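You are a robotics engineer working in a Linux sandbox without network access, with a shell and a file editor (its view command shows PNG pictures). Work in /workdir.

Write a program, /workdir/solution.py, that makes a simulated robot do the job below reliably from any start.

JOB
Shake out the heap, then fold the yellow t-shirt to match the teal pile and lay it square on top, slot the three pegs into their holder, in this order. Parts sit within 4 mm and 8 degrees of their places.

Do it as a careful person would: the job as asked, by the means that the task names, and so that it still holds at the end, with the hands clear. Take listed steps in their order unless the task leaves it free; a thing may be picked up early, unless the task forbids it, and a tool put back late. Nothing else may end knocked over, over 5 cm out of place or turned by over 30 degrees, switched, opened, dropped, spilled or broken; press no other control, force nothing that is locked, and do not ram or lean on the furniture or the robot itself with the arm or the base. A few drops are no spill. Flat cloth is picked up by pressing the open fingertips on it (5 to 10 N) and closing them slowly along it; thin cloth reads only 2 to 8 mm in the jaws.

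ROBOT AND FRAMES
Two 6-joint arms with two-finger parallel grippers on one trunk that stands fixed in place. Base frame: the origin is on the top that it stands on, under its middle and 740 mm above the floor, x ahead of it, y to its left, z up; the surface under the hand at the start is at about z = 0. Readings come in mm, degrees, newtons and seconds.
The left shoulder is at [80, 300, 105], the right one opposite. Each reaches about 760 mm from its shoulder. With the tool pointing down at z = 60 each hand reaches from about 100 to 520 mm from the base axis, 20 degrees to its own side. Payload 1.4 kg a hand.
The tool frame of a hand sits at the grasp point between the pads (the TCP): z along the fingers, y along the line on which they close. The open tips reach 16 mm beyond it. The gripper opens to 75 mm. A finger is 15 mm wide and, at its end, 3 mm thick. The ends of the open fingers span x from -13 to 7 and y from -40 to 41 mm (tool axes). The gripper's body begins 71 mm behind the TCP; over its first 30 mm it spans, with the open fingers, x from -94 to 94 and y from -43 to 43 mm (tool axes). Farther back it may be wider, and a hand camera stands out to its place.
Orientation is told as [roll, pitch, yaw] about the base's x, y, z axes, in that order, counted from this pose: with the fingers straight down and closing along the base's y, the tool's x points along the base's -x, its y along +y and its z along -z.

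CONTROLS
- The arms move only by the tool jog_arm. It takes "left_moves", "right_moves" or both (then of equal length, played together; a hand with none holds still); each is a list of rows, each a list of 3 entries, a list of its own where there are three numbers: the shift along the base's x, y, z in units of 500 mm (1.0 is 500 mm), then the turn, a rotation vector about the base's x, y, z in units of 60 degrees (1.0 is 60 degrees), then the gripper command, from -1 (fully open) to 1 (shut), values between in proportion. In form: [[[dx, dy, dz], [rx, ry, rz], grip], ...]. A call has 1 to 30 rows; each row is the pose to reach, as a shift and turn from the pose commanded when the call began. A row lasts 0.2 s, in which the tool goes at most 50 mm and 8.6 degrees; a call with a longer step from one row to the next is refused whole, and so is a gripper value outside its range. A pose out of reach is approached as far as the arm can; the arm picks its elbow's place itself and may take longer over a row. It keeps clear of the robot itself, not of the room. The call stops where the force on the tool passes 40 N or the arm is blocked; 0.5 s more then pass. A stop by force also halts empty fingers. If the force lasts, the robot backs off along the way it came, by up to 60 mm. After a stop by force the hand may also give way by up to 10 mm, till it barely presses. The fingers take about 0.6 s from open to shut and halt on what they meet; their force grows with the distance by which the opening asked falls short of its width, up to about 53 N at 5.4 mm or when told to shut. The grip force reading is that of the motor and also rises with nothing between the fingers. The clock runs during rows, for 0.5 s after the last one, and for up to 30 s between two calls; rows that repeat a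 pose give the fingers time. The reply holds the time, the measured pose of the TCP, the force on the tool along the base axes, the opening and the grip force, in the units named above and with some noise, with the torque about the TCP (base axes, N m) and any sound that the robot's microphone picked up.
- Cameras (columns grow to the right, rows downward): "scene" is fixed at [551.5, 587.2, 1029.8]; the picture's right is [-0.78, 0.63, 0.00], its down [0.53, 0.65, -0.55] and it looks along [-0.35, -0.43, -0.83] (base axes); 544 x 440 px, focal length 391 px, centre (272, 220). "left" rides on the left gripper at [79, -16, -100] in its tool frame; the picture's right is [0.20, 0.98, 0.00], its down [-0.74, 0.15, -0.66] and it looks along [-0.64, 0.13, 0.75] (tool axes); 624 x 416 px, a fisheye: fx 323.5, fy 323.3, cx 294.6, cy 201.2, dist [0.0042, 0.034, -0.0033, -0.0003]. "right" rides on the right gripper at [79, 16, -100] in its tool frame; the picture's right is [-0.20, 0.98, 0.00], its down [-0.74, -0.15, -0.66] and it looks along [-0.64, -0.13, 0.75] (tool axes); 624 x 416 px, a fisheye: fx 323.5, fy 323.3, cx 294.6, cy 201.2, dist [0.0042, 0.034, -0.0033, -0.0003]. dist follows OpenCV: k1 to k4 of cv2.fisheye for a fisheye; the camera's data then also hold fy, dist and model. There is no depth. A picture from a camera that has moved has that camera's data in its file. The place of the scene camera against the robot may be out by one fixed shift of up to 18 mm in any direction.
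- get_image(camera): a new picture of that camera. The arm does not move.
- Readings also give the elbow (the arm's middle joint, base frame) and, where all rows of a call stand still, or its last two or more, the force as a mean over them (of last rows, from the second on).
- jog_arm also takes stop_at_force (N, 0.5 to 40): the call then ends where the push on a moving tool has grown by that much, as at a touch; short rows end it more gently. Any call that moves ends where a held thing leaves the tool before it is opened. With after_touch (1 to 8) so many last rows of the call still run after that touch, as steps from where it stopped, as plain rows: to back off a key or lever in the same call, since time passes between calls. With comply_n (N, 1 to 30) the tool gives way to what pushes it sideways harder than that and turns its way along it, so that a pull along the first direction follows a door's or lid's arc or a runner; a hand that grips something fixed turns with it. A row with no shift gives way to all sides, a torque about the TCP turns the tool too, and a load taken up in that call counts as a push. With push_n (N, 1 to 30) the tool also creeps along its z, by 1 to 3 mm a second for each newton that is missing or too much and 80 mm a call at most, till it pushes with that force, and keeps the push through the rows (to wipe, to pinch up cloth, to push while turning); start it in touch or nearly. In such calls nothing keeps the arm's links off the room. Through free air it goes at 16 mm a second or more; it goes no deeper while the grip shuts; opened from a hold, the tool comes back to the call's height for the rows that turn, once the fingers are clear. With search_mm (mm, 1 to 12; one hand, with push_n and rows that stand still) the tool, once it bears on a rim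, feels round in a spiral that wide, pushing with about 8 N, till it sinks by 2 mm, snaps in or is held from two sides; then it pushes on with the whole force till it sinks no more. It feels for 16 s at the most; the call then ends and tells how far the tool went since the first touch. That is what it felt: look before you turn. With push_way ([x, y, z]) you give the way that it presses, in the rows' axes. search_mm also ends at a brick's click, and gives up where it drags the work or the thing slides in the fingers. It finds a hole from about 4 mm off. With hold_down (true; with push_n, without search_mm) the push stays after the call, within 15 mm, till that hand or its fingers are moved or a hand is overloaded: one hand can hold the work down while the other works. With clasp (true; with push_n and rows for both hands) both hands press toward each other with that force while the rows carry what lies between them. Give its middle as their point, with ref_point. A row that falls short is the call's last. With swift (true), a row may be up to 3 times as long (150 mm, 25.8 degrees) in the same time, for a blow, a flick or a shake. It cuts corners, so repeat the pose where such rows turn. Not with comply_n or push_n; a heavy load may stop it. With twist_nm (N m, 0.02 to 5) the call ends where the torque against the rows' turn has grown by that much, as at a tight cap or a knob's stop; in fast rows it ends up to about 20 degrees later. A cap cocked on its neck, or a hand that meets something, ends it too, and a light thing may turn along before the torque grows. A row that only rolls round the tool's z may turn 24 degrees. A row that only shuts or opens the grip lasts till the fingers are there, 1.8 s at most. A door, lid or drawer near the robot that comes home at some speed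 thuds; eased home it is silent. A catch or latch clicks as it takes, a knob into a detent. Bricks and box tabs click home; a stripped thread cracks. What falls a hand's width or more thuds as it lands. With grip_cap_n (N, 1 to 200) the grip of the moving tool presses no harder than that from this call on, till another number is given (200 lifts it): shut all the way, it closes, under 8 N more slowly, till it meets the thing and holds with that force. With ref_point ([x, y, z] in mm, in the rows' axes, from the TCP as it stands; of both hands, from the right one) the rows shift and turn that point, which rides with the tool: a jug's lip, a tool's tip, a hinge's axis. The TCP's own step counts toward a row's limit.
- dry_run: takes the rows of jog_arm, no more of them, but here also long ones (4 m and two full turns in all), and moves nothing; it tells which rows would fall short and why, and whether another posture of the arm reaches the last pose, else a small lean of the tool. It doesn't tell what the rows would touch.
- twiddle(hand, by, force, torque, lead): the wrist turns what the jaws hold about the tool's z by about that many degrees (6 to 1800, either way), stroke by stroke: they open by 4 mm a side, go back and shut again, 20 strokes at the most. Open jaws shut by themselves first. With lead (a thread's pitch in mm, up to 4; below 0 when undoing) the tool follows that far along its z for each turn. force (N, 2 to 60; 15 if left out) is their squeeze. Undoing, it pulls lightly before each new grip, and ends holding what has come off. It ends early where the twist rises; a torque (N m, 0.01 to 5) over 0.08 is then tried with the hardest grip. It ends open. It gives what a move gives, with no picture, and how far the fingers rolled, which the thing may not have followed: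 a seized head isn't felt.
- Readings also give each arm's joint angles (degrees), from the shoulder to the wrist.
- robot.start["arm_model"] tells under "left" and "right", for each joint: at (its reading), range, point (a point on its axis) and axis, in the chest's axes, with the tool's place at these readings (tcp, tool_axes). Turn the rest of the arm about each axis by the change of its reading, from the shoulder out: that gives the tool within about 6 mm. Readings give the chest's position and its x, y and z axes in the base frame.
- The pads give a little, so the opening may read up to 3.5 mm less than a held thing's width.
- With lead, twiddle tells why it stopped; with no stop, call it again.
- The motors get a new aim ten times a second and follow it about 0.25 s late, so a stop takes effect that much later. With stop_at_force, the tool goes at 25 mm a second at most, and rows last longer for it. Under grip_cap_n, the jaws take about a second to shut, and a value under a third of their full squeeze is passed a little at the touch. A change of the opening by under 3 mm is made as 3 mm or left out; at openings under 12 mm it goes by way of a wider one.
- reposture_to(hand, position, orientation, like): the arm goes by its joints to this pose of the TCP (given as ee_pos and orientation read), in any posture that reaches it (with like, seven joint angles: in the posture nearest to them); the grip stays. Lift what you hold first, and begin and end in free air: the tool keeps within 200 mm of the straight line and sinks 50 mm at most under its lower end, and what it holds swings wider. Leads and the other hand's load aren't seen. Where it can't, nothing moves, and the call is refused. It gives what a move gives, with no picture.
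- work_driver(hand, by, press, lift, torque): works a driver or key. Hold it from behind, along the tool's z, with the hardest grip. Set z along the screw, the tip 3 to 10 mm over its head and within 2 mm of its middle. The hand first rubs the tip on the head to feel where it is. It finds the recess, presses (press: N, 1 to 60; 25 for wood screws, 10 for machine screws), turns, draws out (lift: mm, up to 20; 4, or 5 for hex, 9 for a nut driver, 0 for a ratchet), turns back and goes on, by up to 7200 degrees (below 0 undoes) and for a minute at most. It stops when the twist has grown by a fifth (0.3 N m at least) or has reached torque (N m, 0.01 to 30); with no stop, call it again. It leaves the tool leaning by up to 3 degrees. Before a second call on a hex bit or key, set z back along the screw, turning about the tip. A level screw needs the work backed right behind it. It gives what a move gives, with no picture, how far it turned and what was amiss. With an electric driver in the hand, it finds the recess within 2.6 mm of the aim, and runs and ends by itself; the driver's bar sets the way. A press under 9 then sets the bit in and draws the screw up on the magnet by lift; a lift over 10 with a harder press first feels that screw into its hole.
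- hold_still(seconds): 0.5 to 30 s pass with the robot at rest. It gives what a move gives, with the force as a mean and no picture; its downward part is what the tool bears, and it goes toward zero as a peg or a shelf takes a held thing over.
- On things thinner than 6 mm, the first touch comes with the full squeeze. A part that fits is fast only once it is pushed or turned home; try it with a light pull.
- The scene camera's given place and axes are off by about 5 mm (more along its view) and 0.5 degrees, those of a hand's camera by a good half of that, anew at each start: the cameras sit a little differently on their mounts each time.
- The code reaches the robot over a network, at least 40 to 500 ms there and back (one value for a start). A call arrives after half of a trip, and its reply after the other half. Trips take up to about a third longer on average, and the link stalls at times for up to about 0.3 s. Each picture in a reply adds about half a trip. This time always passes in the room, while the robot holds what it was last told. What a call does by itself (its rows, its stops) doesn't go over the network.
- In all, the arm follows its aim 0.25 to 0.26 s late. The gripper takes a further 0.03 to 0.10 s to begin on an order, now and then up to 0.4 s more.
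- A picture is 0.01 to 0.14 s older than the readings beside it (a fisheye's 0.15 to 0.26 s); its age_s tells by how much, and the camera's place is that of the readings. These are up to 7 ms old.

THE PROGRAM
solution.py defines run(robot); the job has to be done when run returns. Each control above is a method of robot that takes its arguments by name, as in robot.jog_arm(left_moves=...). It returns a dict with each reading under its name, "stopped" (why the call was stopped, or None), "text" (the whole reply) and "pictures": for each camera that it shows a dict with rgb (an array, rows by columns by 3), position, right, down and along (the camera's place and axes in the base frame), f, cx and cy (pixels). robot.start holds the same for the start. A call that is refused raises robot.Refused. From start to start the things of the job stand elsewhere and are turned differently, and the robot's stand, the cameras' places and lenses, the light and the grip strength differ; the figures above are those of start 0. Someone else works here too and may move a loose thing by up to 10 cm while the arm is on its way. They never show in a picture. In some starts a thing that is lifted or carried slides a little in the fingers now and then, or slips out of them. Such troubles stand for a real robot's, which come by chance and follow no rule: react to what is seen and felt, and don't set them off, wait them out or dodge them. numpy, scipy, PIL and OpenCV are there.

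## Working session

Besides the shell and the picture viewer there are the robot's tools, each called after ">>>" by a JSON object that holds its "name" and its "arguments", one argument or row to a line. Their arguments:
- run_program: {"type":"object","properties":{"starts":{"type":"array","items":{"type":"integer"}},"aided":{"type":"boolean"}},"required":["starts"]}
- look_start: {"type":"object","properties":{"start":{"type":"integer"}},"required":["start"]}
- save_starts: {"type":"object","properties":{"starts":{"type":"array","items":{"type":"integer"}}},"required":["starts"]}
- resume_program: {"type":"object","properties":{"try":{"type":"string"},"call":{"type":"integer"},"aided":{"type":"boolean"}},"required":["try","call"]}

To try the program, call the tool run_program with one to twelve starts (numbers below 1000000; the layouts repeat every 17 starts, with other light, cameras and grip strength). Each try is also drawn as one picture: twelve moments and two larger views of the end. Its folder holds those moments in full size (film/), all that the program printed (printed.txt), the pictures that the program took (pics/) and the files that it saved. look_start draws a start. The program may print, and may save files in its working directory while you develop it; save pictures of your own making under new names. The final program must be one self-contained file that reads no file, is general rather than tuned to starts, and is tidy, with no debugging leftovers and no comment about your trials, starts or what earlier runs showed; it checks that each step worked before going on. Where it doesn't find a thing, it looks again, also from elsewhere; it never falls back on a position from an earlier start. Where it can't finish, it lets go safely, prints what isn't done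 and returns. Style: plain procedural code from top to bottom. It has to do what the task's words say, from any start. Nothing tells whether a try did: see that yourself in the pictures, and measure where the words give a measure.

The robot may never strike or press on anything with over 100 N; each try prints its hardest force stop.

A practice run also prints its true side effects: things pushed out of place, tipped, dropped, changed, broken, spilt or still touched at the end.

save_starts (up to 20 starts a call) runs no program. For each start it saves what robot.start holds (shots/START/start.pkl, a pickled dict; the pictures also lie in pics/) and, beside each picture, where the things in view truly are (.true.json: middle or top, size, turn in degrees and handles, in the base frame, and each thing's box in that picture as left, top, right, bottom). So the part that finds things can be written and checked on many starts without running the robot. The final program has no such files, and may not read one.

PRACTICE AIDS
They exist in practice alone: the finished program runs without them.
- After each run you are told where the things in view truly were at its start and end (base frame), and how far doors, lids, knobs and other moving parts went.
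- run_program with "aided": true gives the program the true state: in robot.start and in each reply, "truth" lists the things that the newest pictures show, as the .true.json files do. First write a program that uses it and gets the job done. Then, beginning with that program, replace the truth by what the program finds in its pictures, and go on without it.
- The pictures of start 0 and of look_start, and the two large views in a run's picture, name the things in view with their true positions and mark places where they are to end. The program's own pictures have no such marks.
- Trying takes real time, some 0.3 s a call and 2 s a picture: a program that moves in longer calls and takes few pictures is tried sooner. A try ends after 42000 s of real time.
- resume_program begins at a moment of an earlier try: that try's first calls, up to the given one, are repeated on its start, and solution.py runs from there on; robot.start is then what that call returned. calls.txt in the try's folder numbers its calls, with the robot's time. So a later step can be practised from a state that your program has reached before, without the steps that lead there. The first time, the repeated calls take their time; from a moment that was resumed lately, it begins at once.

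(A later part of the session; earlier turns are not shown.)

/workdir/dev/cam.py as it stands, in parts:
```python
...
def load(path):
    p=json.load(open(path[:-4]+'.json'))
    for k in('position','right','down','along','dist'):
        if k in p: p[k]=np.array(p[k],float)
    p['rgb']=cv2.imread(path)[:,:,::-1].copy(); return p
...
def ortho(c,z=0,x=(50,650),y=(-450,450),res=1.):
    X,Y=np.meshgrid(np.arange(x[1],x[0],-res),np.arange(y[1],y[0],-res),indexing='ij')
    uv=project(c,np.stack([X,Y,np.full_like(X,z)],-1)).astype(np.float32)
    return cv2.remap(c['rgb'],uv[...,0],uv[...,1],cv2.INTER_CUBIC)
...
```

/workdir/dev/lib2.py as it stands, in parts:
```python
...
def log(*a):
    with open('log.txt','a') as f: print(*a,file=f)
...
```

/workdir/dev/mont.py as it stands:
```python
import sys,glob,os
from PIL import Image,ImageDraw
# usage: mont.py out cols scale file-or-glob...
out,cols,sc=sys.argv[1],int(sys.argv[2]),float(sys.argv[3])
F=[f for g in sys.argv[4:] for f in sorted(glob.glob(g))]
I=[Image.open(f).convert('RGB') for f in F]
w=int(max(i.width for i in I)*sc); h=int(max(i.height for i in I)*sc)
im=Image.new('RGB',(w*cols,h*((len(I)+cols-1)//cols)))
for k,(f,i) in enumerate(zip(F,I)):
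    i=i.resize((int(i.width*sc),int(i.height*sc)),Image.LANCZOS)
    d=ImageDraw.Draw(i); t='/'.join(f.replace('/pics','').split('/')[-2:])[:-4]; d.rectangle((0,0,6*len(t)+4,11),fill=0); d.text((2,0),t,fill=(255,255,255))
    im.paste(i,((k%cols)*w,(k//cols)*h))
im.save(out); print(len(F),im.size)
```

View /tmp/a.png

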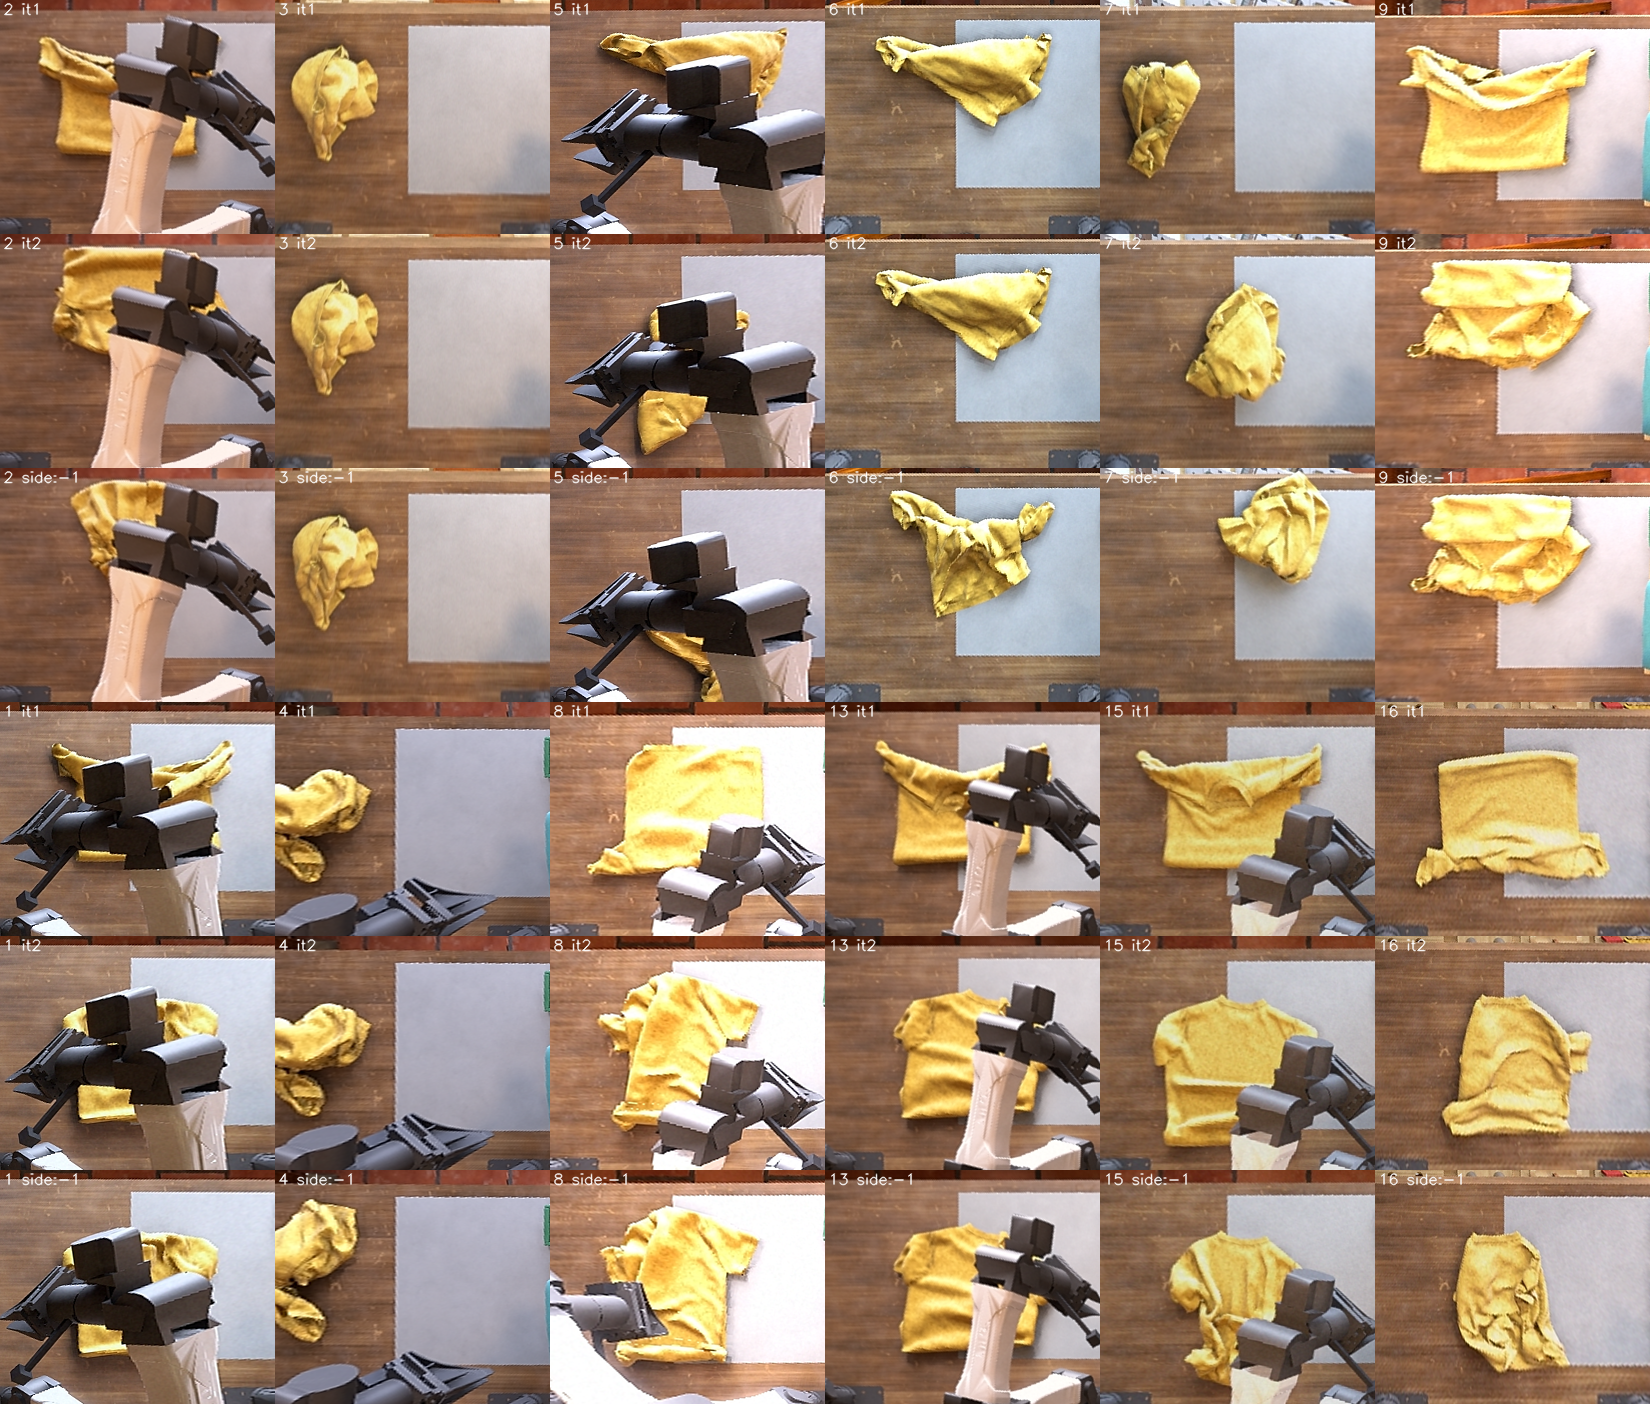

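```bash
cd /workdir; cat > dev/pin.py <<'EOF'
import sys,re,glob
for s in sys.argv[2].split(','):
    L=open(f'/workdir/runs/{sys.argv[1]}_start{s}/log.txt').read().split('\n'); print('==',s,L[0])
    B=[]
    for l in L:
        if l.startswith('#'): B.append([l])
        elif l.startswith('    ') and B: B[-1].append(l)
    for k,b in enumerate(B):
        if ' close ' in b[0]:
            o=[]
            for l,l2 in zip(b[1:],B[k+1][1:]):
                z=re.search(r'\[\s*(\S+)\s+(\S+)\s+(\S+)\s*\]',l).groups(); f=re.search(r'F \[.*, (\S+)\]',l).group(1)
                o.append('%s(%.0f,%.0f,%.1f) Fz%s w%s>%s'%(l.split()[0][0],*map(float,z),f,'/'.join(l.split()[-2:]),'/'.join(l2.split()[-2:])))
            print('  ',B[k-2][0].split()[1][:6],'%.1fs'%(float(b[0].split(' t ')[1].split()[0])-float(B[k-1][0].split(' t ')[1].split()[0])),' | '.join(o))
EOF
python3 dev/pin.py 004 2,3,6,7,9,1,4,13,15; grep -h -E "out of reach|short|stopped|blocked|slid|left the" runs/004*/log.txt | cut -c1-250 | head;  python3 dev/mont.py /tmp/a.png 4 .7 'runs/004_start15/v0[0-4]*jpg'
```

```text
== 2 {'pinch': 'push', 'deep': 26, 'it1': 'P', 'hem': 'x', 'fold': 'one', 'b': 92, 'sl': 30, 'more': 10}
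   heap 2.8s l(293,262,2.4) Fz7.0 w2.3/6.5>2.3/6.9 | r(372,92,6.9) Fz6.5 w1.9/7.1>1.9/7.3
   hem 2.9s l(329,156,1.3) Fz7.2 w4.4/6.3>2.4/55.3 | r(324,-128,2.2) Fz7.8 w2.3/55.1>2.2/55.1
   sleeve 2.5s l(421,103,2.0) Fz7.0 w4.2/13.4>4.0/12.8
   corner 2.5s l(416,120,4.6) Fz5.4 w3.4/15.4>3.2/14.5
   sleeve 2.5s r(421,-198,1.2) Fz7.3 w2.2/21.8>2.2/21.3
   corner 2.5s r(410,-132,-0.4) Fz4.6 w0.0/42.5>0.0/42.3
== 3 {'pinch': 'push', 'deep': 26, 'it1': 'Q', 'hem': 'x', 'fold': 'two', 'b': 92, 'sl': 30, 'more': 0}
   heap 2.8s l(291,264,2.5) Fz9.1 w1.6/54.4>1.6/53.9 | r(374,89,4.9) Fz7.4 w0.0/39.9>0.0/39.9
   hem 2.5s l(412,275,113.1) Fz0.7 w0.0/41.8>0.0/41.3 | r(392,124,104.0) Fz-3.3 w0.0/41.5>0.0/42.0
   side 2.5s l(408,218,13.0) Fz7.2 w0.0/0.0>0.0/0.0 | r(232,179,6.6) Fz8.6 w0.0/40.7>0.0/40.7
   side 2.3s r(388,127,115.5) Fz-2.3 w0.0/40.8>0.0/41.6 | l(343,202,116.5) Fz2.2 w0.0/41.6>0.0/40.4
== 6 {'pinch': 'pos', 'deep': 22, 'it1': 'P', 'hem': 'x', 'fold': 'one', 'b': 85, 'sl': 60, 'more': 0}
   heap 2.7s l(292,266,-0.0) Fz6.0 w2.5/7.9>2.5/7.4 | r(376,93,6.7) Fz7.3 w1.7/53.2>1.7/52.8
   hem 2.3s l(365,-8,56.1) Fz-0.1 w0.0/36.2>0.0/36.0 | r(400,-192,54.2) Fz-1.0 w0.0/40.6>0.0/40.6
   sleeve 2.0s l(482,108,2.5) Fz7.5 w4.3/52.8>4.2/53.2
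   corner 2.0s l(380,-102,2.5) Fz3.4 w2.5/7.9>2.5/8.2
   sleeve 2.0s r(439,-198,-0.7) Fz6.2 w0.0/38.3>0.0/38.6
   corner 1.9s r(416,-152,-0.0) Fz3.0 w0.0/41.1>0.0/40.5
== 7 {'pinch': 'push', 'deep': 30, 'it1': 'Q', 'hem': 'y', 'fold': 'one', 'b': 85, 'sl': 60, 'more': 15}
   heap 2.2s l(293,258,3.9) Fz5.7 w2.2/52.1>2.0/51.6 | r(368,95,6.0) Fz10.1 w0.0/40.7>0.0/40.0
   hem 2.0s l(456,228,11.1) Fz9.3 w4.1/13.1>3.4/9.5 | r(426,212,29.2) Fz9.7 w2.3/10.0>2.5/9.9
   sleeve 1.9s l(406,56,3.9) Fz6.6 w3.2/15.4>2.9/13.6
   corner 1.9s l(322,89,6.5) Fz6.0 w3.4/51.6>3.2/51.9
   sleeve 1.9s r(282,25,1.1) Fz7.3 w0.0/38.0>0.0/38.4
   corner 2.4s r(434,-6,12.3) Fz5.2 w2.2/52.3>2.0/52.3
== 9 {'pinch': 'one', 'deep': 22, 'it1': 'P', 'hem': 'y', 'fold': 'two', 'b': 82, 'sl': 30, 'more': 0}
   heap 2.4s l(290,269,2.2) Fz10.4 w2.5/7.5>2.5/8.3 | r(375,90,5.8) Fz5.5 w1.4/54.0>1.4/54.0
   hem 6.6s l(296,162,2.7) Fz7.2 w3.6/11.1>3.2/9.2 | r(322,-118,2.0) Fz10.1 w4.3/13.7>4.3/13.2
   side 1.9s l(449,172,87.3) Fz2.4 w0.0/39.7>0.0/39.6 | r(390,98,79.1) Fz1.2 w0.0/41.6>0.0/40.9
   side 2.0s r(504,-161,70.9) Fz-1.0 w0.0/41.9>0.0/41.6 | l(457,-127,73.3) Fz1.5 w0.0/41.4>0.0/41.2
== 1 {'pinch': 'push', 'deep': 26, 'it1': 'P', 'hem': 'x', 'fold': 'two', 'b': 92, 'sl': 30, 'more': 0}
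   heap 3.1s l(328,266,2.7) Fz8.9 w2.6/8.6>2.6/8.1 | r(414,98,6.8) Fz10.2 w1.7/55.1>1.7/54.4
   hem 3.1s l(307,139,3.0) Fz6.1 w4.3/17.3>4.1/15.3 | r(311,-132,4.3) Fz7.3 w1.7/55.0>1.7/54.9
   side 3.0s l(301,169,88.6) Fz0.6 w0.0/40.4>0.0/41.0 | r(264,42,69.7) Fz0.9 w0.0/42.8>0.0/42.5
   side 3.0s r(332,-153,109.3) Fz2.0 w0.0/39.2>0.0/42.5 | l(263,-55,104.3) Fz1.2 w0.0/42.6>0.0/39.3
== 4 {'pinch': 'push', 'deep': 22, 'it1': 'Q', 'hem': 'x', 'fold': 'one', 'b': 92, 'sl': 30, 'more': 10}
   heap 2.3s l(327,268,1.6) Fz7.5 w1.9/55.9>1.9/56.5 | r(413,84,7.1) Fz4.5 w0.0/43.8>0.0/43.0
   hem 2.2s l(387,217,66.5) Fz1.7 w0.0/42.8>0.0/43.0 | r(352,170,62.7) Fz-2.7 w0.0/42.3>0.0/42.4
   sleeve 2.0s l(373,57,1.8) Fz6.9 w0.0/43.2>0.0/43.2
   corner 2.0s l(381,200,7.2) Fz7.0 w1.6/56.2>1.6/56.2
   sleeve 2.0s r(240,185,8.4) Fz4.8 w0.0/43.2>0.0/43.1
   corner 2.0s r(349,179,12.6) Fz4.2 w0.0/39.9>0.0/39.7
== 13 {'pinch': 'pos', 'deep': 26, 'it1': 'P', 'hem': 'x', 'fold': 'two', 'b': 87, 'sl': 50, 'more': 0}
   heap 2.8s l(327,262,2.3) Fz8.8 w2.2/51.4>2.2/52.4 | r(412,96,8.3) Fz7.0 w1.2/51.8>1.2/52.0
   hem 2.2s l(282,166,4.1) Fz5.1 w4.1/12.9>3.7/10.0 | r(341,-115,1.7) Fz1.2 w1.9/51.8>1.9/52.1
   side 2.3s l(328,138,117.8) Fz-1.0 w0.0/37.7>0.0/38.6 | r(244,50,114.7) Fz-0.3 w0.0/39.5>0.0/40.3
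   side 2.3s r(293,-168,119.4) Fz-1.0 w0.0/40.1>0.0/36.2 | l(266,-41,120.7) Fz1.0 w0.0/35.8>0.0/40.0
== 15 {'pinch': 'push', 'deep': 22, 'it1': 'P', 'hem': 'y', 'fold': 'one', 'b': 85, 'sl': 60, 'more': 20}
   heap 2.2s l(326,268,1.7) Fz8.4 w2.8/10.0>2.6/9.3 | r(409,96,4.9) Fz6.1 w2.8/7.5>2.6/6.3
   hem 2.2s l(292,132,1.1) Fz7.0 w4.1/16.4>3.9/15.4 | r(300,-127,2.2) Fz8.1 w3.5/60.1>3.3/60.1
   sleeve 2.0s l(289,111,1.3) Fz6.8 w3.1/16.4>3.0/15.0
   corner 2.0s l(178,119,3.5) Fz6.7 w3.4/11.8>3.5/11.9
   sleeve 2.1s r(299,-92,2.4) Fz6.1 w4.2/16.7>4.1/16.1
   corner 2.1s r(178,-107,3.6) Fz6.0 w3.3/16.1>3.0/14.1
#34 lay t 44.0 wall 1128  ['right hand out of reach, approached as far as the arm can: row 12 (row 12: the arm would meet the other arm; short by 25.0 mm and 0.0 degrees)']
#45 side over t 53.7 wall 1225 stopped in row 6 (left hand): the arm was blocked (arm near the other arm); the commanded pose is now the measured one ['left hand out of reach, approached as far as the arm can: row 5 (row 5: the arm would meet the oth
#46 down t 55.1 wall 1229  ['left hand out of reach, approached as far as the arm can: row 3 (row 3: the arm would meet the other arm; short by 21.0 mm and 1.0 degrees)', 'right hand out of reach, approached as far as the arm can: row 3 (row 3: the a
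#52 fold t 60.1 wall 1248 stopped in row 1 (left hand): the arm was blocked (arm near the other arm); the commanded pose is now the measured one ['left hand out of reach, approached as far as the arm can: row 1 (row 1: the arm would meet the other ar
#63 side over t 69.9 wall 1285  ['left hand out of reach, approached as far as the arm can: row 5 (row 5: the arm would meet the other arm; short by 36.0 mm and 3.0 degrees)', 'right hand out of reach, approached as far as the arm can: row 5 (row 5: 
#64 down t 71.0 wall 1288  ['left hand out of reach, approached as far as the arm can: row 1 (row 1: the arm would meet the other arm; short by 18.0 mm and 1.0 degrees)', 'right hand out of reach, approached as far as the arm can: row 1 (row 1: the a
#70 fold t 76.0 wall 1308 stopped in row 1 (left hand): the arm was blocked (arm near the other arm); the commanded pose is now the measured one ['left hand out of reach, approached as far as the arm can: row 1 (row 1: the arm would meet the other ar
#45 side over t 48.7 wall 1091  ['right hand out of reach, approached as far as the arm can: row 4 (row 4: the arm would meet the other arm; short by 10.0 mm and 1.0 degrees)']
#46 down t 49.6 wall 1093 stopped in row 1 (left hand): the arm was blocked (arm near the other arm); the commanded pose is now the measured one ['left hand out of reach, approached as far as the arm can: row 1 (row 1: the arm would meet the other ar
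#52 fold t 53.5 wall 1111  ['left hand out of reach, approached as far as the arm can: row 1 (row 1: the arm would meet the other arm; short by 19.0 mm and 2.0 degrees)']
22 (1744, 1848)
```

View /tmp/a.png

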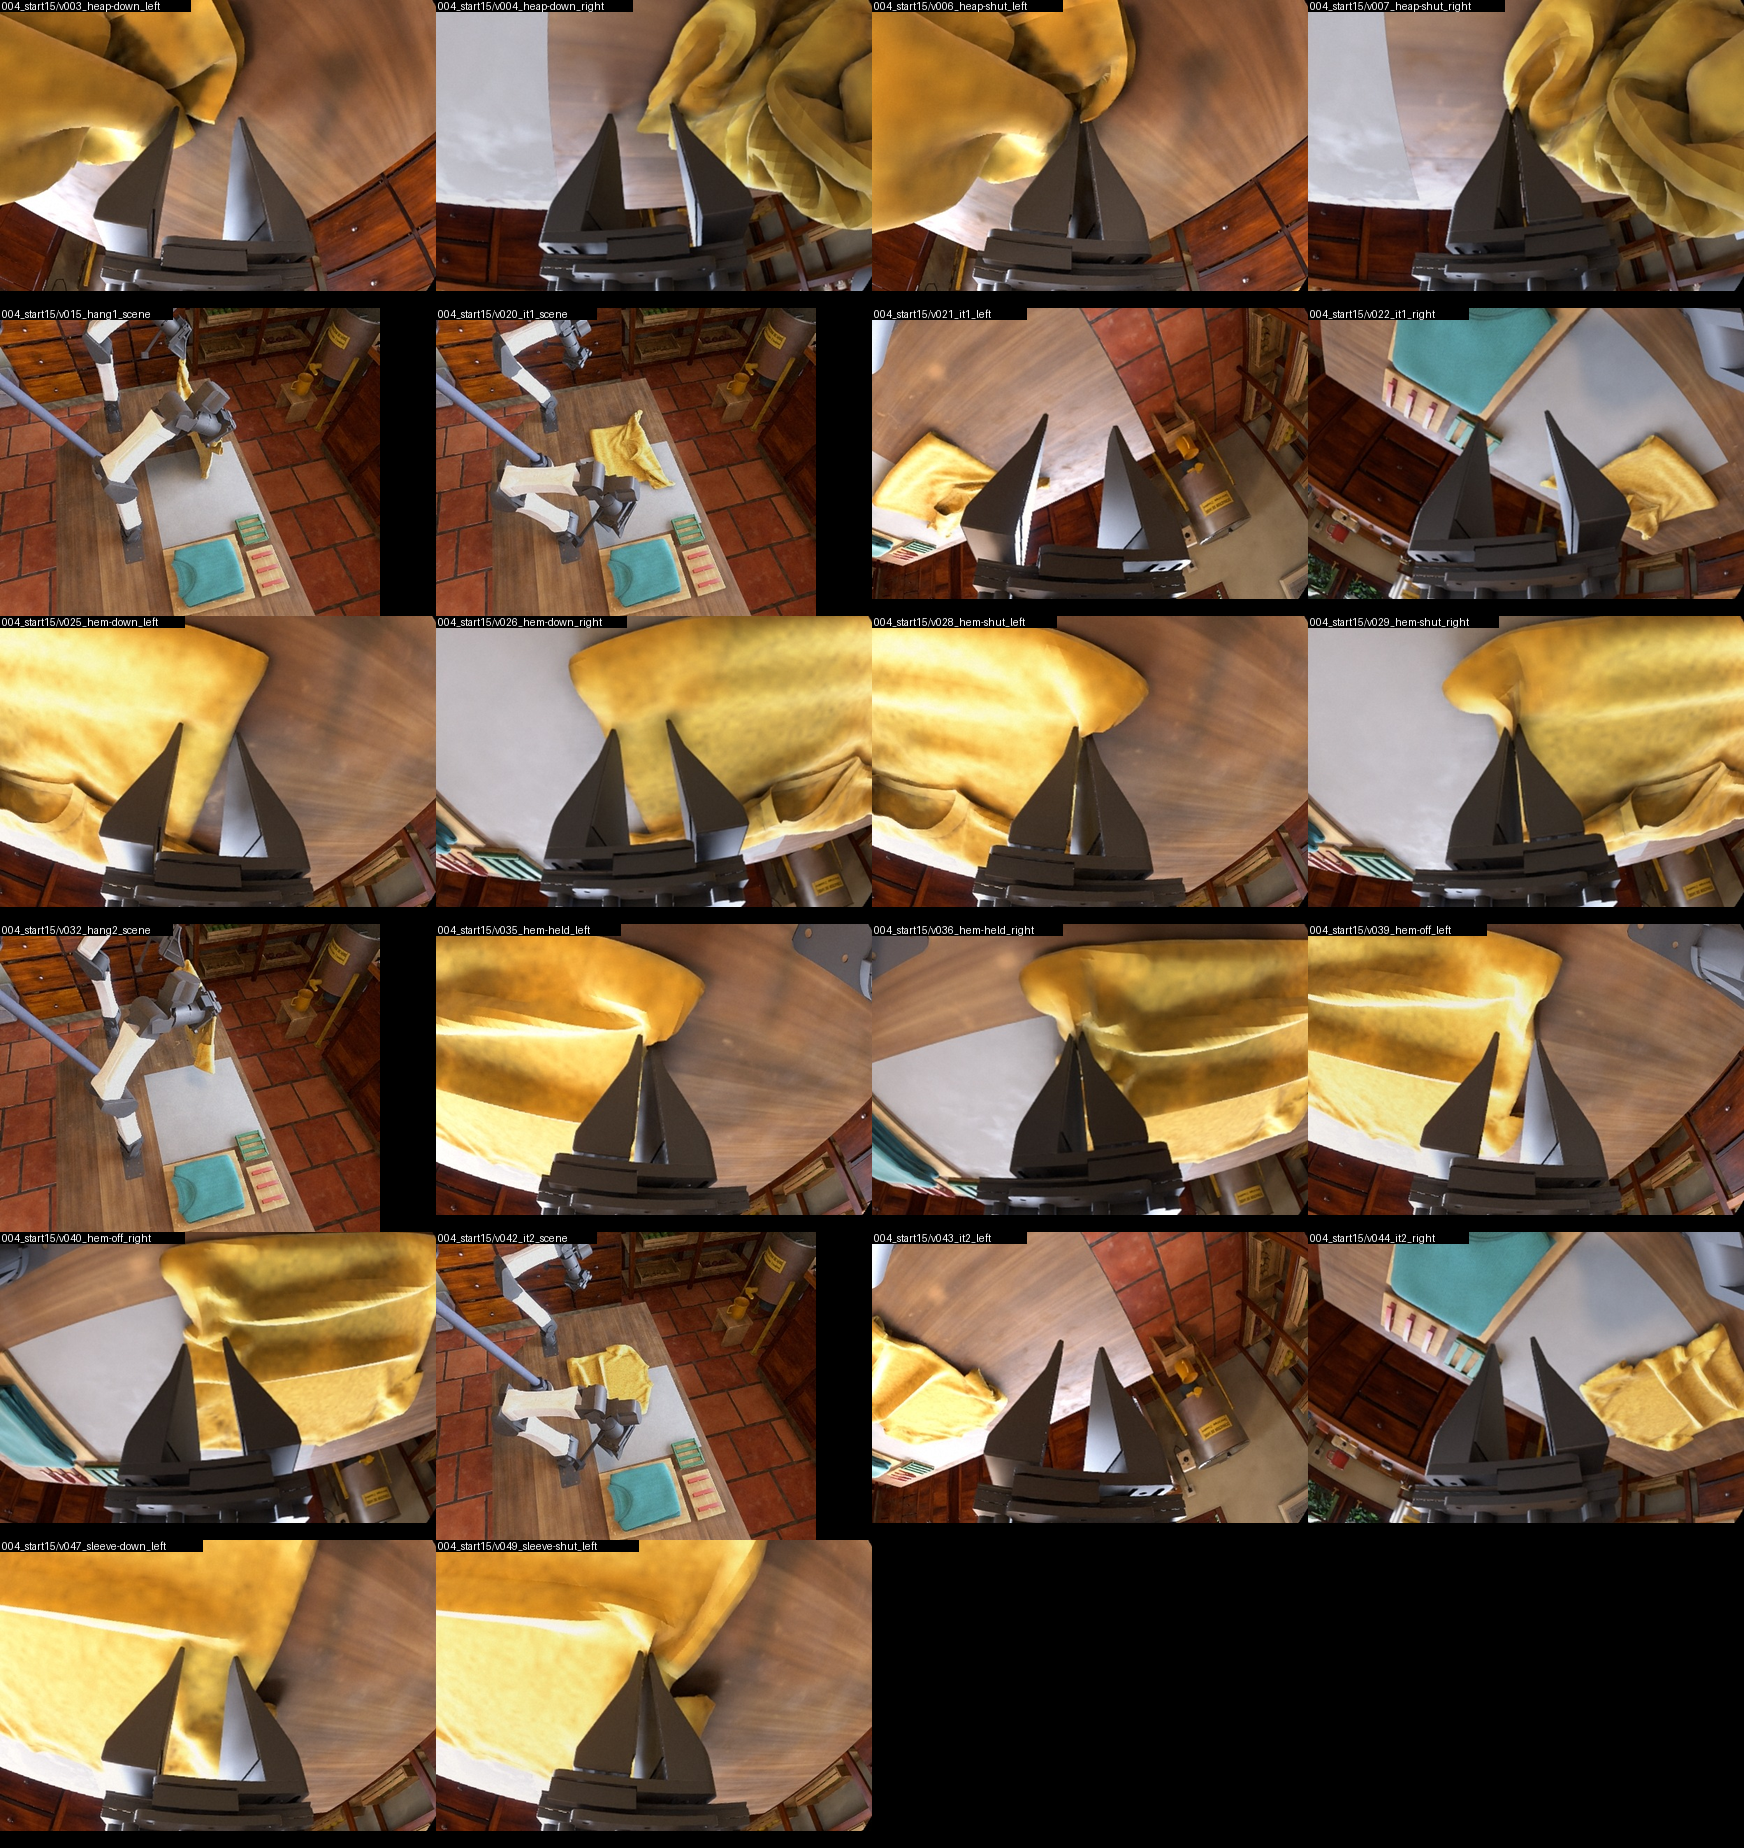

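```bash
cd /workdir/dev; python3 - <<'EOF'
import glob,pickle
from cam import *
rows=[]
for d in sorted(glob.glob('/workdir/runs/004_*')):
    for tag,c,r,p in pickle.load(open(d+'/log.pkl','rb')):
        if c=='scene' and tag in('hang1','hang2','it1','it2'):
            t=[t for t in r['truth'] if 'yellow' in t['name']]
            if not t: continue
            t=t[0]; C=np.array(t['own_corners']); n=np.array(t['neck']); N=np.linalg.norm
            if N(C[0]-C[1])>240: print(d[-7:],tag,'hem %.0f span %.0f neck-hem %.0f H-U'%(N(C[0]-C[1]),N(C[2]-C[3]),N(n-C[:2].mean(0))),[int(N(C[i]-C[j])) for i in(0,1) for j in(2,3)],'N-U',[int(N(n-C[j])) for j in(2,3)],'zH',C[:2,2],'zN',n[2],'open',t['lies_open'])
L=pickle.load(open('/workdir/runs/004_start15/log.pkl','rb'))
a=ortho([e for e in L if e[:2]==('it2','scene')][0][3],3,(100,600),(-280,280),.8)
L=pickle.load(open('/workdir/runs/004_start16/log.pkl','rb'))
b=ortho([e for e in L if e[:2]==('it1','scene')][0][3],3,(100,600),(-280,280),.8)
cv2.imwrite('/tmp/a.png',np.hstack([a,b])[:,:,::-1])
EOF
```

```text
_start1 hang1 hem 294 span 394 neck-hem 184 H-U [478, 305, 338, 457] N-U [237, 244] zH [14.  2.] zN 189.0 open 0.21
_start1 it1 hem 292 span 407 neck-hem 66 H-U [409, 205, 216, 398] N-U [247, 244] zH [2. 2.] zN 15.0 open 0.53
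_start1 hang2 hem 283 span 326 neck-hem 174 H-U [347, 123, 119, 304] N-U [189, 157] zH [341. 318.] zN 156.0 open 0.18
_start1 it2 hem 283 span 329 neck-hem 189 H-U [319, 137, 92, 332] N-U [176, 186] zH [2. 2.] zN 2.0 open 0.63
start13 hang1 hem 286 span 392 neck-hem 192 H-U [462, 320, 328, 468] N-U [230, 251] zH [2. 6.] zN 191.0 open 0.2
start13 it1 hem 309 span 396 neck-hem 63 H-U [391, 188, 240, 425] N-U [246, 246] zH [1. 2.] zN 12.0 open 0.55
start13 hang2 hem 285 span 323 neck-hem 184 H-U [289, 97, 162, 342] N-U [209, 139] zH [291. 360.] zN 157.0 open 0.16
start13 it2 hem 279 span 341 neck-hem 226 H-U [330, 107, 157, 338] N-U [233, 160] zH [2. 1.] zN 2.0 open 0.6
start15 hang1 hem 289 span 404 neck-hem 191 H-U [477, 325, 333, 471] N-U [252, 238] zH [7. 4.] zN 195.0 open 0.2
start15 it1 hem 307 span 423 neck-hem 87 H-U [426, 215, 216, 413] N-U [250, 236] zH [1. 2.] zN 6.0 open 0.58
start15 hang2 hem 242 span 316 neck-hem 259 H-U [341, 191, 190, 330] N-U [192, 161] zH [427. 419.] zN 165.0 open 0.17
start15 it2 hem 264 span 313 neck-hem 297 H-U [348, 201, 189, 346] N-U [210, 164] zH [10.  9.] zN 2.0 open 0.74
start16 hang1 hem 293 span 395 neck-hem 183 H-U [468, 320, 326, 470] N-U [241, 239] zH [3. 3.] zN 185.0 open 0.19
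start16 it1 hem 309 span 437 neck-hem 139 H-U [445, 246, 221, 425] N-U [240, 229] zH [2. 1.] zN 2.0 open 0.65
start16 hang2 hem 262 span 276 neck-hem 271 H-U [297, 161, 229, 358] N-U [142, 185] zH [341. 409.] zN 105.0 open 0.18
start16 it2 hem 267 span 287 neck-hem 246 H-U [248, 138, 141, 361] N-U [166, 205] zH [9. 7.] zN 2.0 open 0.55
_start2 hang1 hem 289 span 410 neck-hem 212 H-U [494, 325, 339, 461] N-U [233, 254] zH [5. 2.] zN 209.0 open 0.2
_start2 it1 hem 304 span 406 neck-hem 115 H-U [421, 196, 222, 395] N-U [210, 236] zH [2. 1.] zN 2.0 open 0.57
_start2 hang2 hem 276 span 347 neck-hem 142 H-U [335, 63, 94, 301] N-U [198, 179] zH [308. 306.] zN 166.0 open 0.15
_start2 it2 hem 289 span 375 neck-hem 124 H-U [377, 41, 93, 291] N-U [247, 165] zH [22. 13.] zN 4.0 open 0.59
_start7 hang2 hem 289 span 113 neck-hem 155 H-U [208, 183, 99, 196] N-U [207, 179] zH [414. 142.] zN 408.0 open 0.12
_start8 hang1 hem 284 span 418 neck-hem 157 H-U [478, 247, 317, 409] N-U [249, 240] zH [80. 27.] zN 197.0 open 0.15
_start8 it1 hem 267 span 429 neck-hem 208 H-U [483, 278, 280, 388] N-U [210, 237] zH [2. 2.] zN 2.0 open 0.67
_start8 hang2 hem 247 span 430 neck-hem 207 H-U [468, 279, 284, 382] N-U [209, 239] zH [56.  5.] zN 2.0 open 0.64
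_start8 it2 hem 251 span 355 neck-hem 324 H-U [379, 287, 232, 409] N-U [146, 238] zH [9. 2.] zN 3.0 open 0.62
_start9 hang1 hem 297 span 406 neck-hem 201 H-U [492, 332, 340, 474] N-U [236, 259] zH [15.  2.] zN 203.0 open 0.21
_start9 it1 hem 310 span 411 neck-hem 139 H-U [447, 233, 216, 393] N-U [205, 239] zH [2. 1.] zN 2.0 open 0.59
_start9 hang2 hem 295 span 327 neck-hem 216 H-U [349, 125, 165, 334] N-U [173, 190] zH [363. 409.] zN 172.0 open 0.16
_start9 it2 hem 287 span 354 neck-hem 190 H-U [336, 124, 107, 340] N-U [189, 204] zH [2. 6.] zN 2.0 open 0.5
```

View /tmp/a.png

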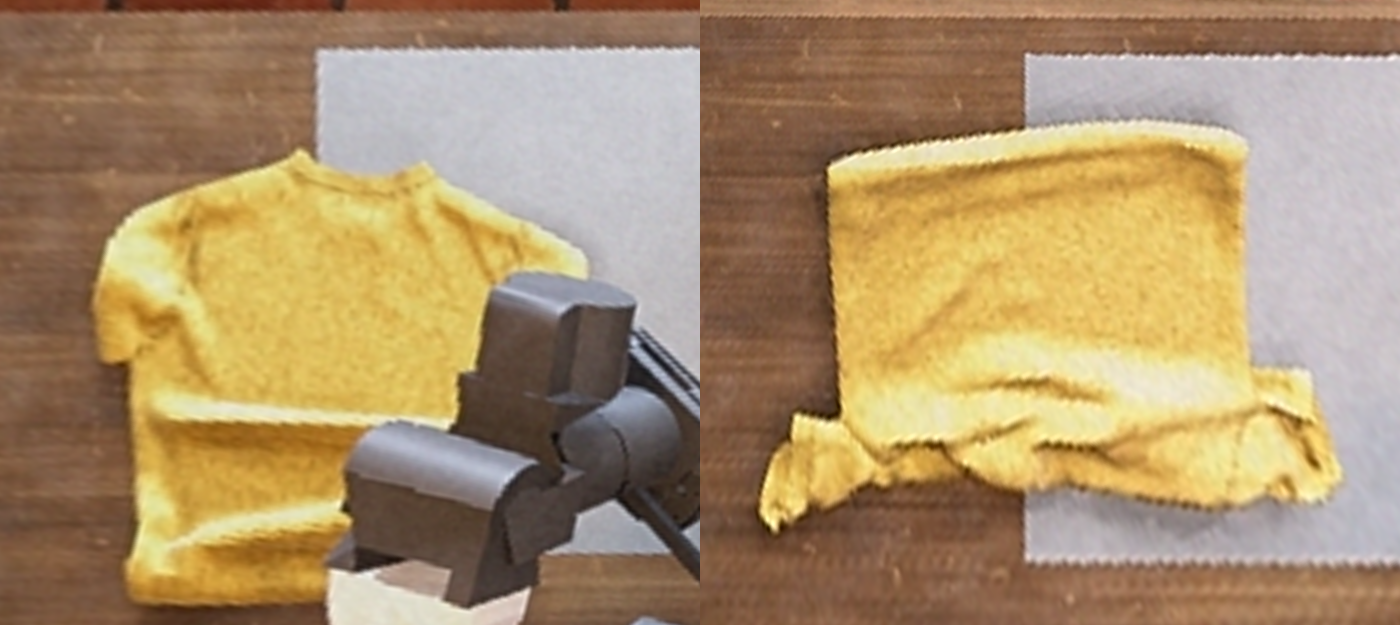

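```bash
cd /workdir; ls; ls dev runs; cat dev/lib2.py
```

```text
dev
pics
runs
shots
solution.py
start0
dev:
cam.py
e1.py
e2.py
e3.py
fake.py
ids.py
kin.py
lib0.py
lib1.py
lib2.py
mont.py
pin.py
sheet.py
ws.txt

runs:
002_start3
003_start11
003_start3
003_start4
003_start6
003_start9
004_start1
004_start13
004_start15
004_start16
004_start2
004_start3
004_start4
004_start5
004_start6
004_start7
004_start8
004_start9
import time, pickle
import numpy as np
import cv2
from scipy.spatial.transform import Rotation as Rot
R0=np.diag([-1.,1,-1])
ST={}
HANDS=('left','right'); SIDE={'left':1,'right':-1}
BASE={'left':np.array([60.,300.]),'right':np.array([60.,-300.])}
TIP=np.array([-3.,0,16])
def log(*a):
    with open('log.txt','a') as f: print(*a,file=f)
def unit(v): v=np.asarray(v,float); return v/(np.linalg.norm(v)+1e-12)
def at(p,z): return np.array([p[0],p[1],z],float)
def ori(roll,pitch,yaw): return Rot.from_euler('xyz',[roll,pitch,yaw],degrees=True).as_matrix()@R0
def tilt(v): return Rot.from_rotvec([v[1],-v[0],0],degrees=True).as_matrix()
def pose(h):
    r=ST['r']; R=ori(*r[h+'_orientation']); return np.array(r[h+'_ee_pos'],float)+R@TIP, R
def joints(h,p,R):
    w=np.asarray(p,float)-R@(TIP+np.array([43.5,0,166.5]))
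    d=w[:2]-BASE[h]; az=np.arctan2(d[1],d[0])
    e=np.array([np.cos(az),np.sin(az),0]); n=np.array([-e[1],e[0],0]); z=R[:,2]
    a=np.arctan2(z@e,z[2])%(2*np.pi)
    side=np.arcsin(np.clip(z@n,-1,1))
    r=np.hypot(*d)-20-73.9*np.sin(a); hh=w[2]-105-73.9*np.cos(a)
    D=np.hypot(r,hh); c=(D*D-264**2-252.2**2)/(2*264*252.2)
    if abs(c)>1: return None
    b=np.arccos(c); q2=np.arctan2(r,hh)-np.arctan2(252.2*np.sin(b),264+252.2*np.cos(b))
    x0=e*np.cos(a)-np.array([0,0,1])*np.sin(a)
    roll=np.arctan2(np.cross(x0,R[:,0])@z,x0@R[:,0])
    return np.degrees([az,q2,b+np.radians(13.77),a-q2-b-np.radians(13.77),side,roll])
def reachable(h,p,R,m=3):
    q=joints(h,p,R)
    return q is not None and abs(q[0])<140 and -88+m<q[1]<118-m and 20+4*m<q[2]<175-m and abs(q[3])<88-m and abs(q[4])<88-m and abs(q[5])<118-m
def lean_to_reach(h,p,R,m=3):
    e=unit(p[:2]-BASE[h])
    for k in range(0,110):
        for t in (k,-k):
            if reachable(h,p,tilt(e*t)@R,m): return tilt(e*t)@R
    log('UNREACHABLE',h,np.round(p))
    return R
def aim(h,p,yaw,lean=(0,0)): return lean_to_reach(h,np.asarray(p,float),tilt(lean)@ori(0,0,yaw),4)
def yaw_for(h,p,d):
    az=np.degrees(np.arctan2(*(np.asarray(p[:2])-BASE[h])[::-1]))
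    return az+(np.degrees(np.arctan2(d[1],d[0]))-90-az+90)%180-90
def init(robot):
    ST['robot']=robot; ST['r']=robot.start; ST['w']={'left':75,'right':75}; ST['t0']=time.time(); ST['log']=[]
    ST['truth']=robot.start.get('truth',[]); ST['n']=0
def note(r,tag='',hands=HANDS):
    ST['r']=r; ST['n']+=1
    extra=[l for l in r['text'].split('\n') if not l.startswith(('time_s','left_','right_','chest','stop')) and 'allow a turn' not in l]
    log('#%d'%ST['n'],tag,'t',r['time_s'],'wall %.0f'%(time.time()-ST['t0']),r['stopped'] or '',extra or '')
    for h in hands:
        log('   ',h,pose(h)[0].round(1),r[h+'_orientation'],'F',r[h+'_wrist_force'],'w',r[h+'_grip_width'],r[h+'_grip_force'])
    return r
def play(tag,rows,**kw):
    n=max(len(v) for v in rows.values())
    for s in range(0,n,30):
        a={}
        for h,v in rows.items():
            v=v+[v[-1]]*(n-len(v))
            p0,Rc=pose(h) if s==0 else v[s-1][:2]
            a[h+'_moves']=[[list((p-R@TIP-p0+Rc@TIP)/500),list(Rot.from_matrix(R@Rc.T).as_rotvec(degrees=True)/60),float(np.clip(1-2*w/75,-1,1))] for p,R,w in v[s:s+30]]
            ST['w'][h]=v[min(s+30,n)-1][2]
        r=note(ST['robot'].jog_arm(**a,**kw),tag,list(rows))
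        if r['stopped']: break
    return r
def slerp(Ra,Rb,t): return Rot.from_rotvec(Rot.from_matrix(Rb@Ra.T).as_rotvec()*t).as_matrix()@Ra
def retime(dense,speed,turn):
    n=len(next(iter(dense.values())))
    cost=np.zeros(n)
    for v in dense.values():
        P=np.array([x[0]-x[1]@TIP for x in v]); Q=Rot.from_matrix([x[1] for x in v])
        cost[1:]=np.maximum(cost[1:],np.maximum(np.linalg.norm(np.diff(P,axis=0),axis=1)/speed,np.degrees((Q[1:]*Q[:-1].inv()).magnitude())/turn))
    s=np.cumsum(cost+1e-6); m=max(1,int(np.ceil(s[-1])))
    u=np.interp(np.linspace(0,s[-1],m+1)[1:],s,np.arange(n))
    out={}
    for h,v in dense.items():
        out[h]=[]
        for x in u:
            i=min(int(x),n-2); f=x-i
            out[h].append((v[i][0]*(1-f)+v[i+1][0]*f,slerp(v[i][1],v[i+1][1],f)))
    return out
def go(tag,W,speed=48,turn=8.2,hold=0,grip=None,**kw):
    dense={}
    for h,way in W.items():
        if isinstance(way,tuple): way=[way]
        pts=[pose(h)]
        for p,R in way:
            p=np.array(p,float); pts.append((p,pts[-1][1] if R is None else aim(h,p,R) if np.isscalar(R) else R))
        dense[h]=[pts[0]]
        for (pa,Ra),(pb,Rb) in zip(pts,pts[1:]):
            for t in np.linspace(0,1,9)[1:]:
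                p=pa+(pb-pa)*t; dense[h].append((p,lean_to_reach(h,p,slerp(Ra,Rb,t),2)))
    if kw.get('swift'): speed,turn=speed*2.5,turn*2.5
    rows=retime(dense,speed,turn)
    return play(tag,{h:[(p,R,ST['w'][h] if grip is None else grip) for p,R in v+[v[-1]]*hold] for h,v in rows.items()},**kw)
def jaws(tag,hands,*widths,**kw):
    return play(tag,{h:[(*pose(h),w) for w in widths] for h in hands},**kw)
def look(tag,*cams):
    out={}
    for c in cams:
        r=ST['robot'].get_image(camera=c); out[c]=r['pictures'][c]; ST['n']+=1
        ST['log'].append((tag,c,{k:v for k,v in r.items() if k not in('pictures','text')},out[c]))
        cv2.imwrite('v%03d_%s_%s.jpg'%(ST['n'],tag,c),out[c]['rgb'][:,:,::-1],[1,93])
        if 'truth' in r and c==cams[0]:
            for t in r['truth']:
                if 'yellow' in t['name']:
                    ST['truth']=r['truth']
                    log('  TRUTH',tag,{k:np.round(v,2).tolist() for k,v in t.items() if k not in('name','box')})
    return out
def dump(): pickle.dump(ST['log'],open('log.pkl','wb'))
def truth(name): return [t for t in ST['truth'] if name in t['name']]
def shake(hands,vec,n=2):
    rows={}
    for h in hands:
        p,R=pose(h)
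        rows[h]=[(p+np.array(vec,float),R,0),(p,R,0)]*n
    return play('shake',rows,swift=True)
def which(robot):
    k=robot.start['pictures']['scene']['position']
    return min(IDS,key=lambda i:np.hypot(IDS[i][0]-k[0],IDS[i][1]-k[1]))
```

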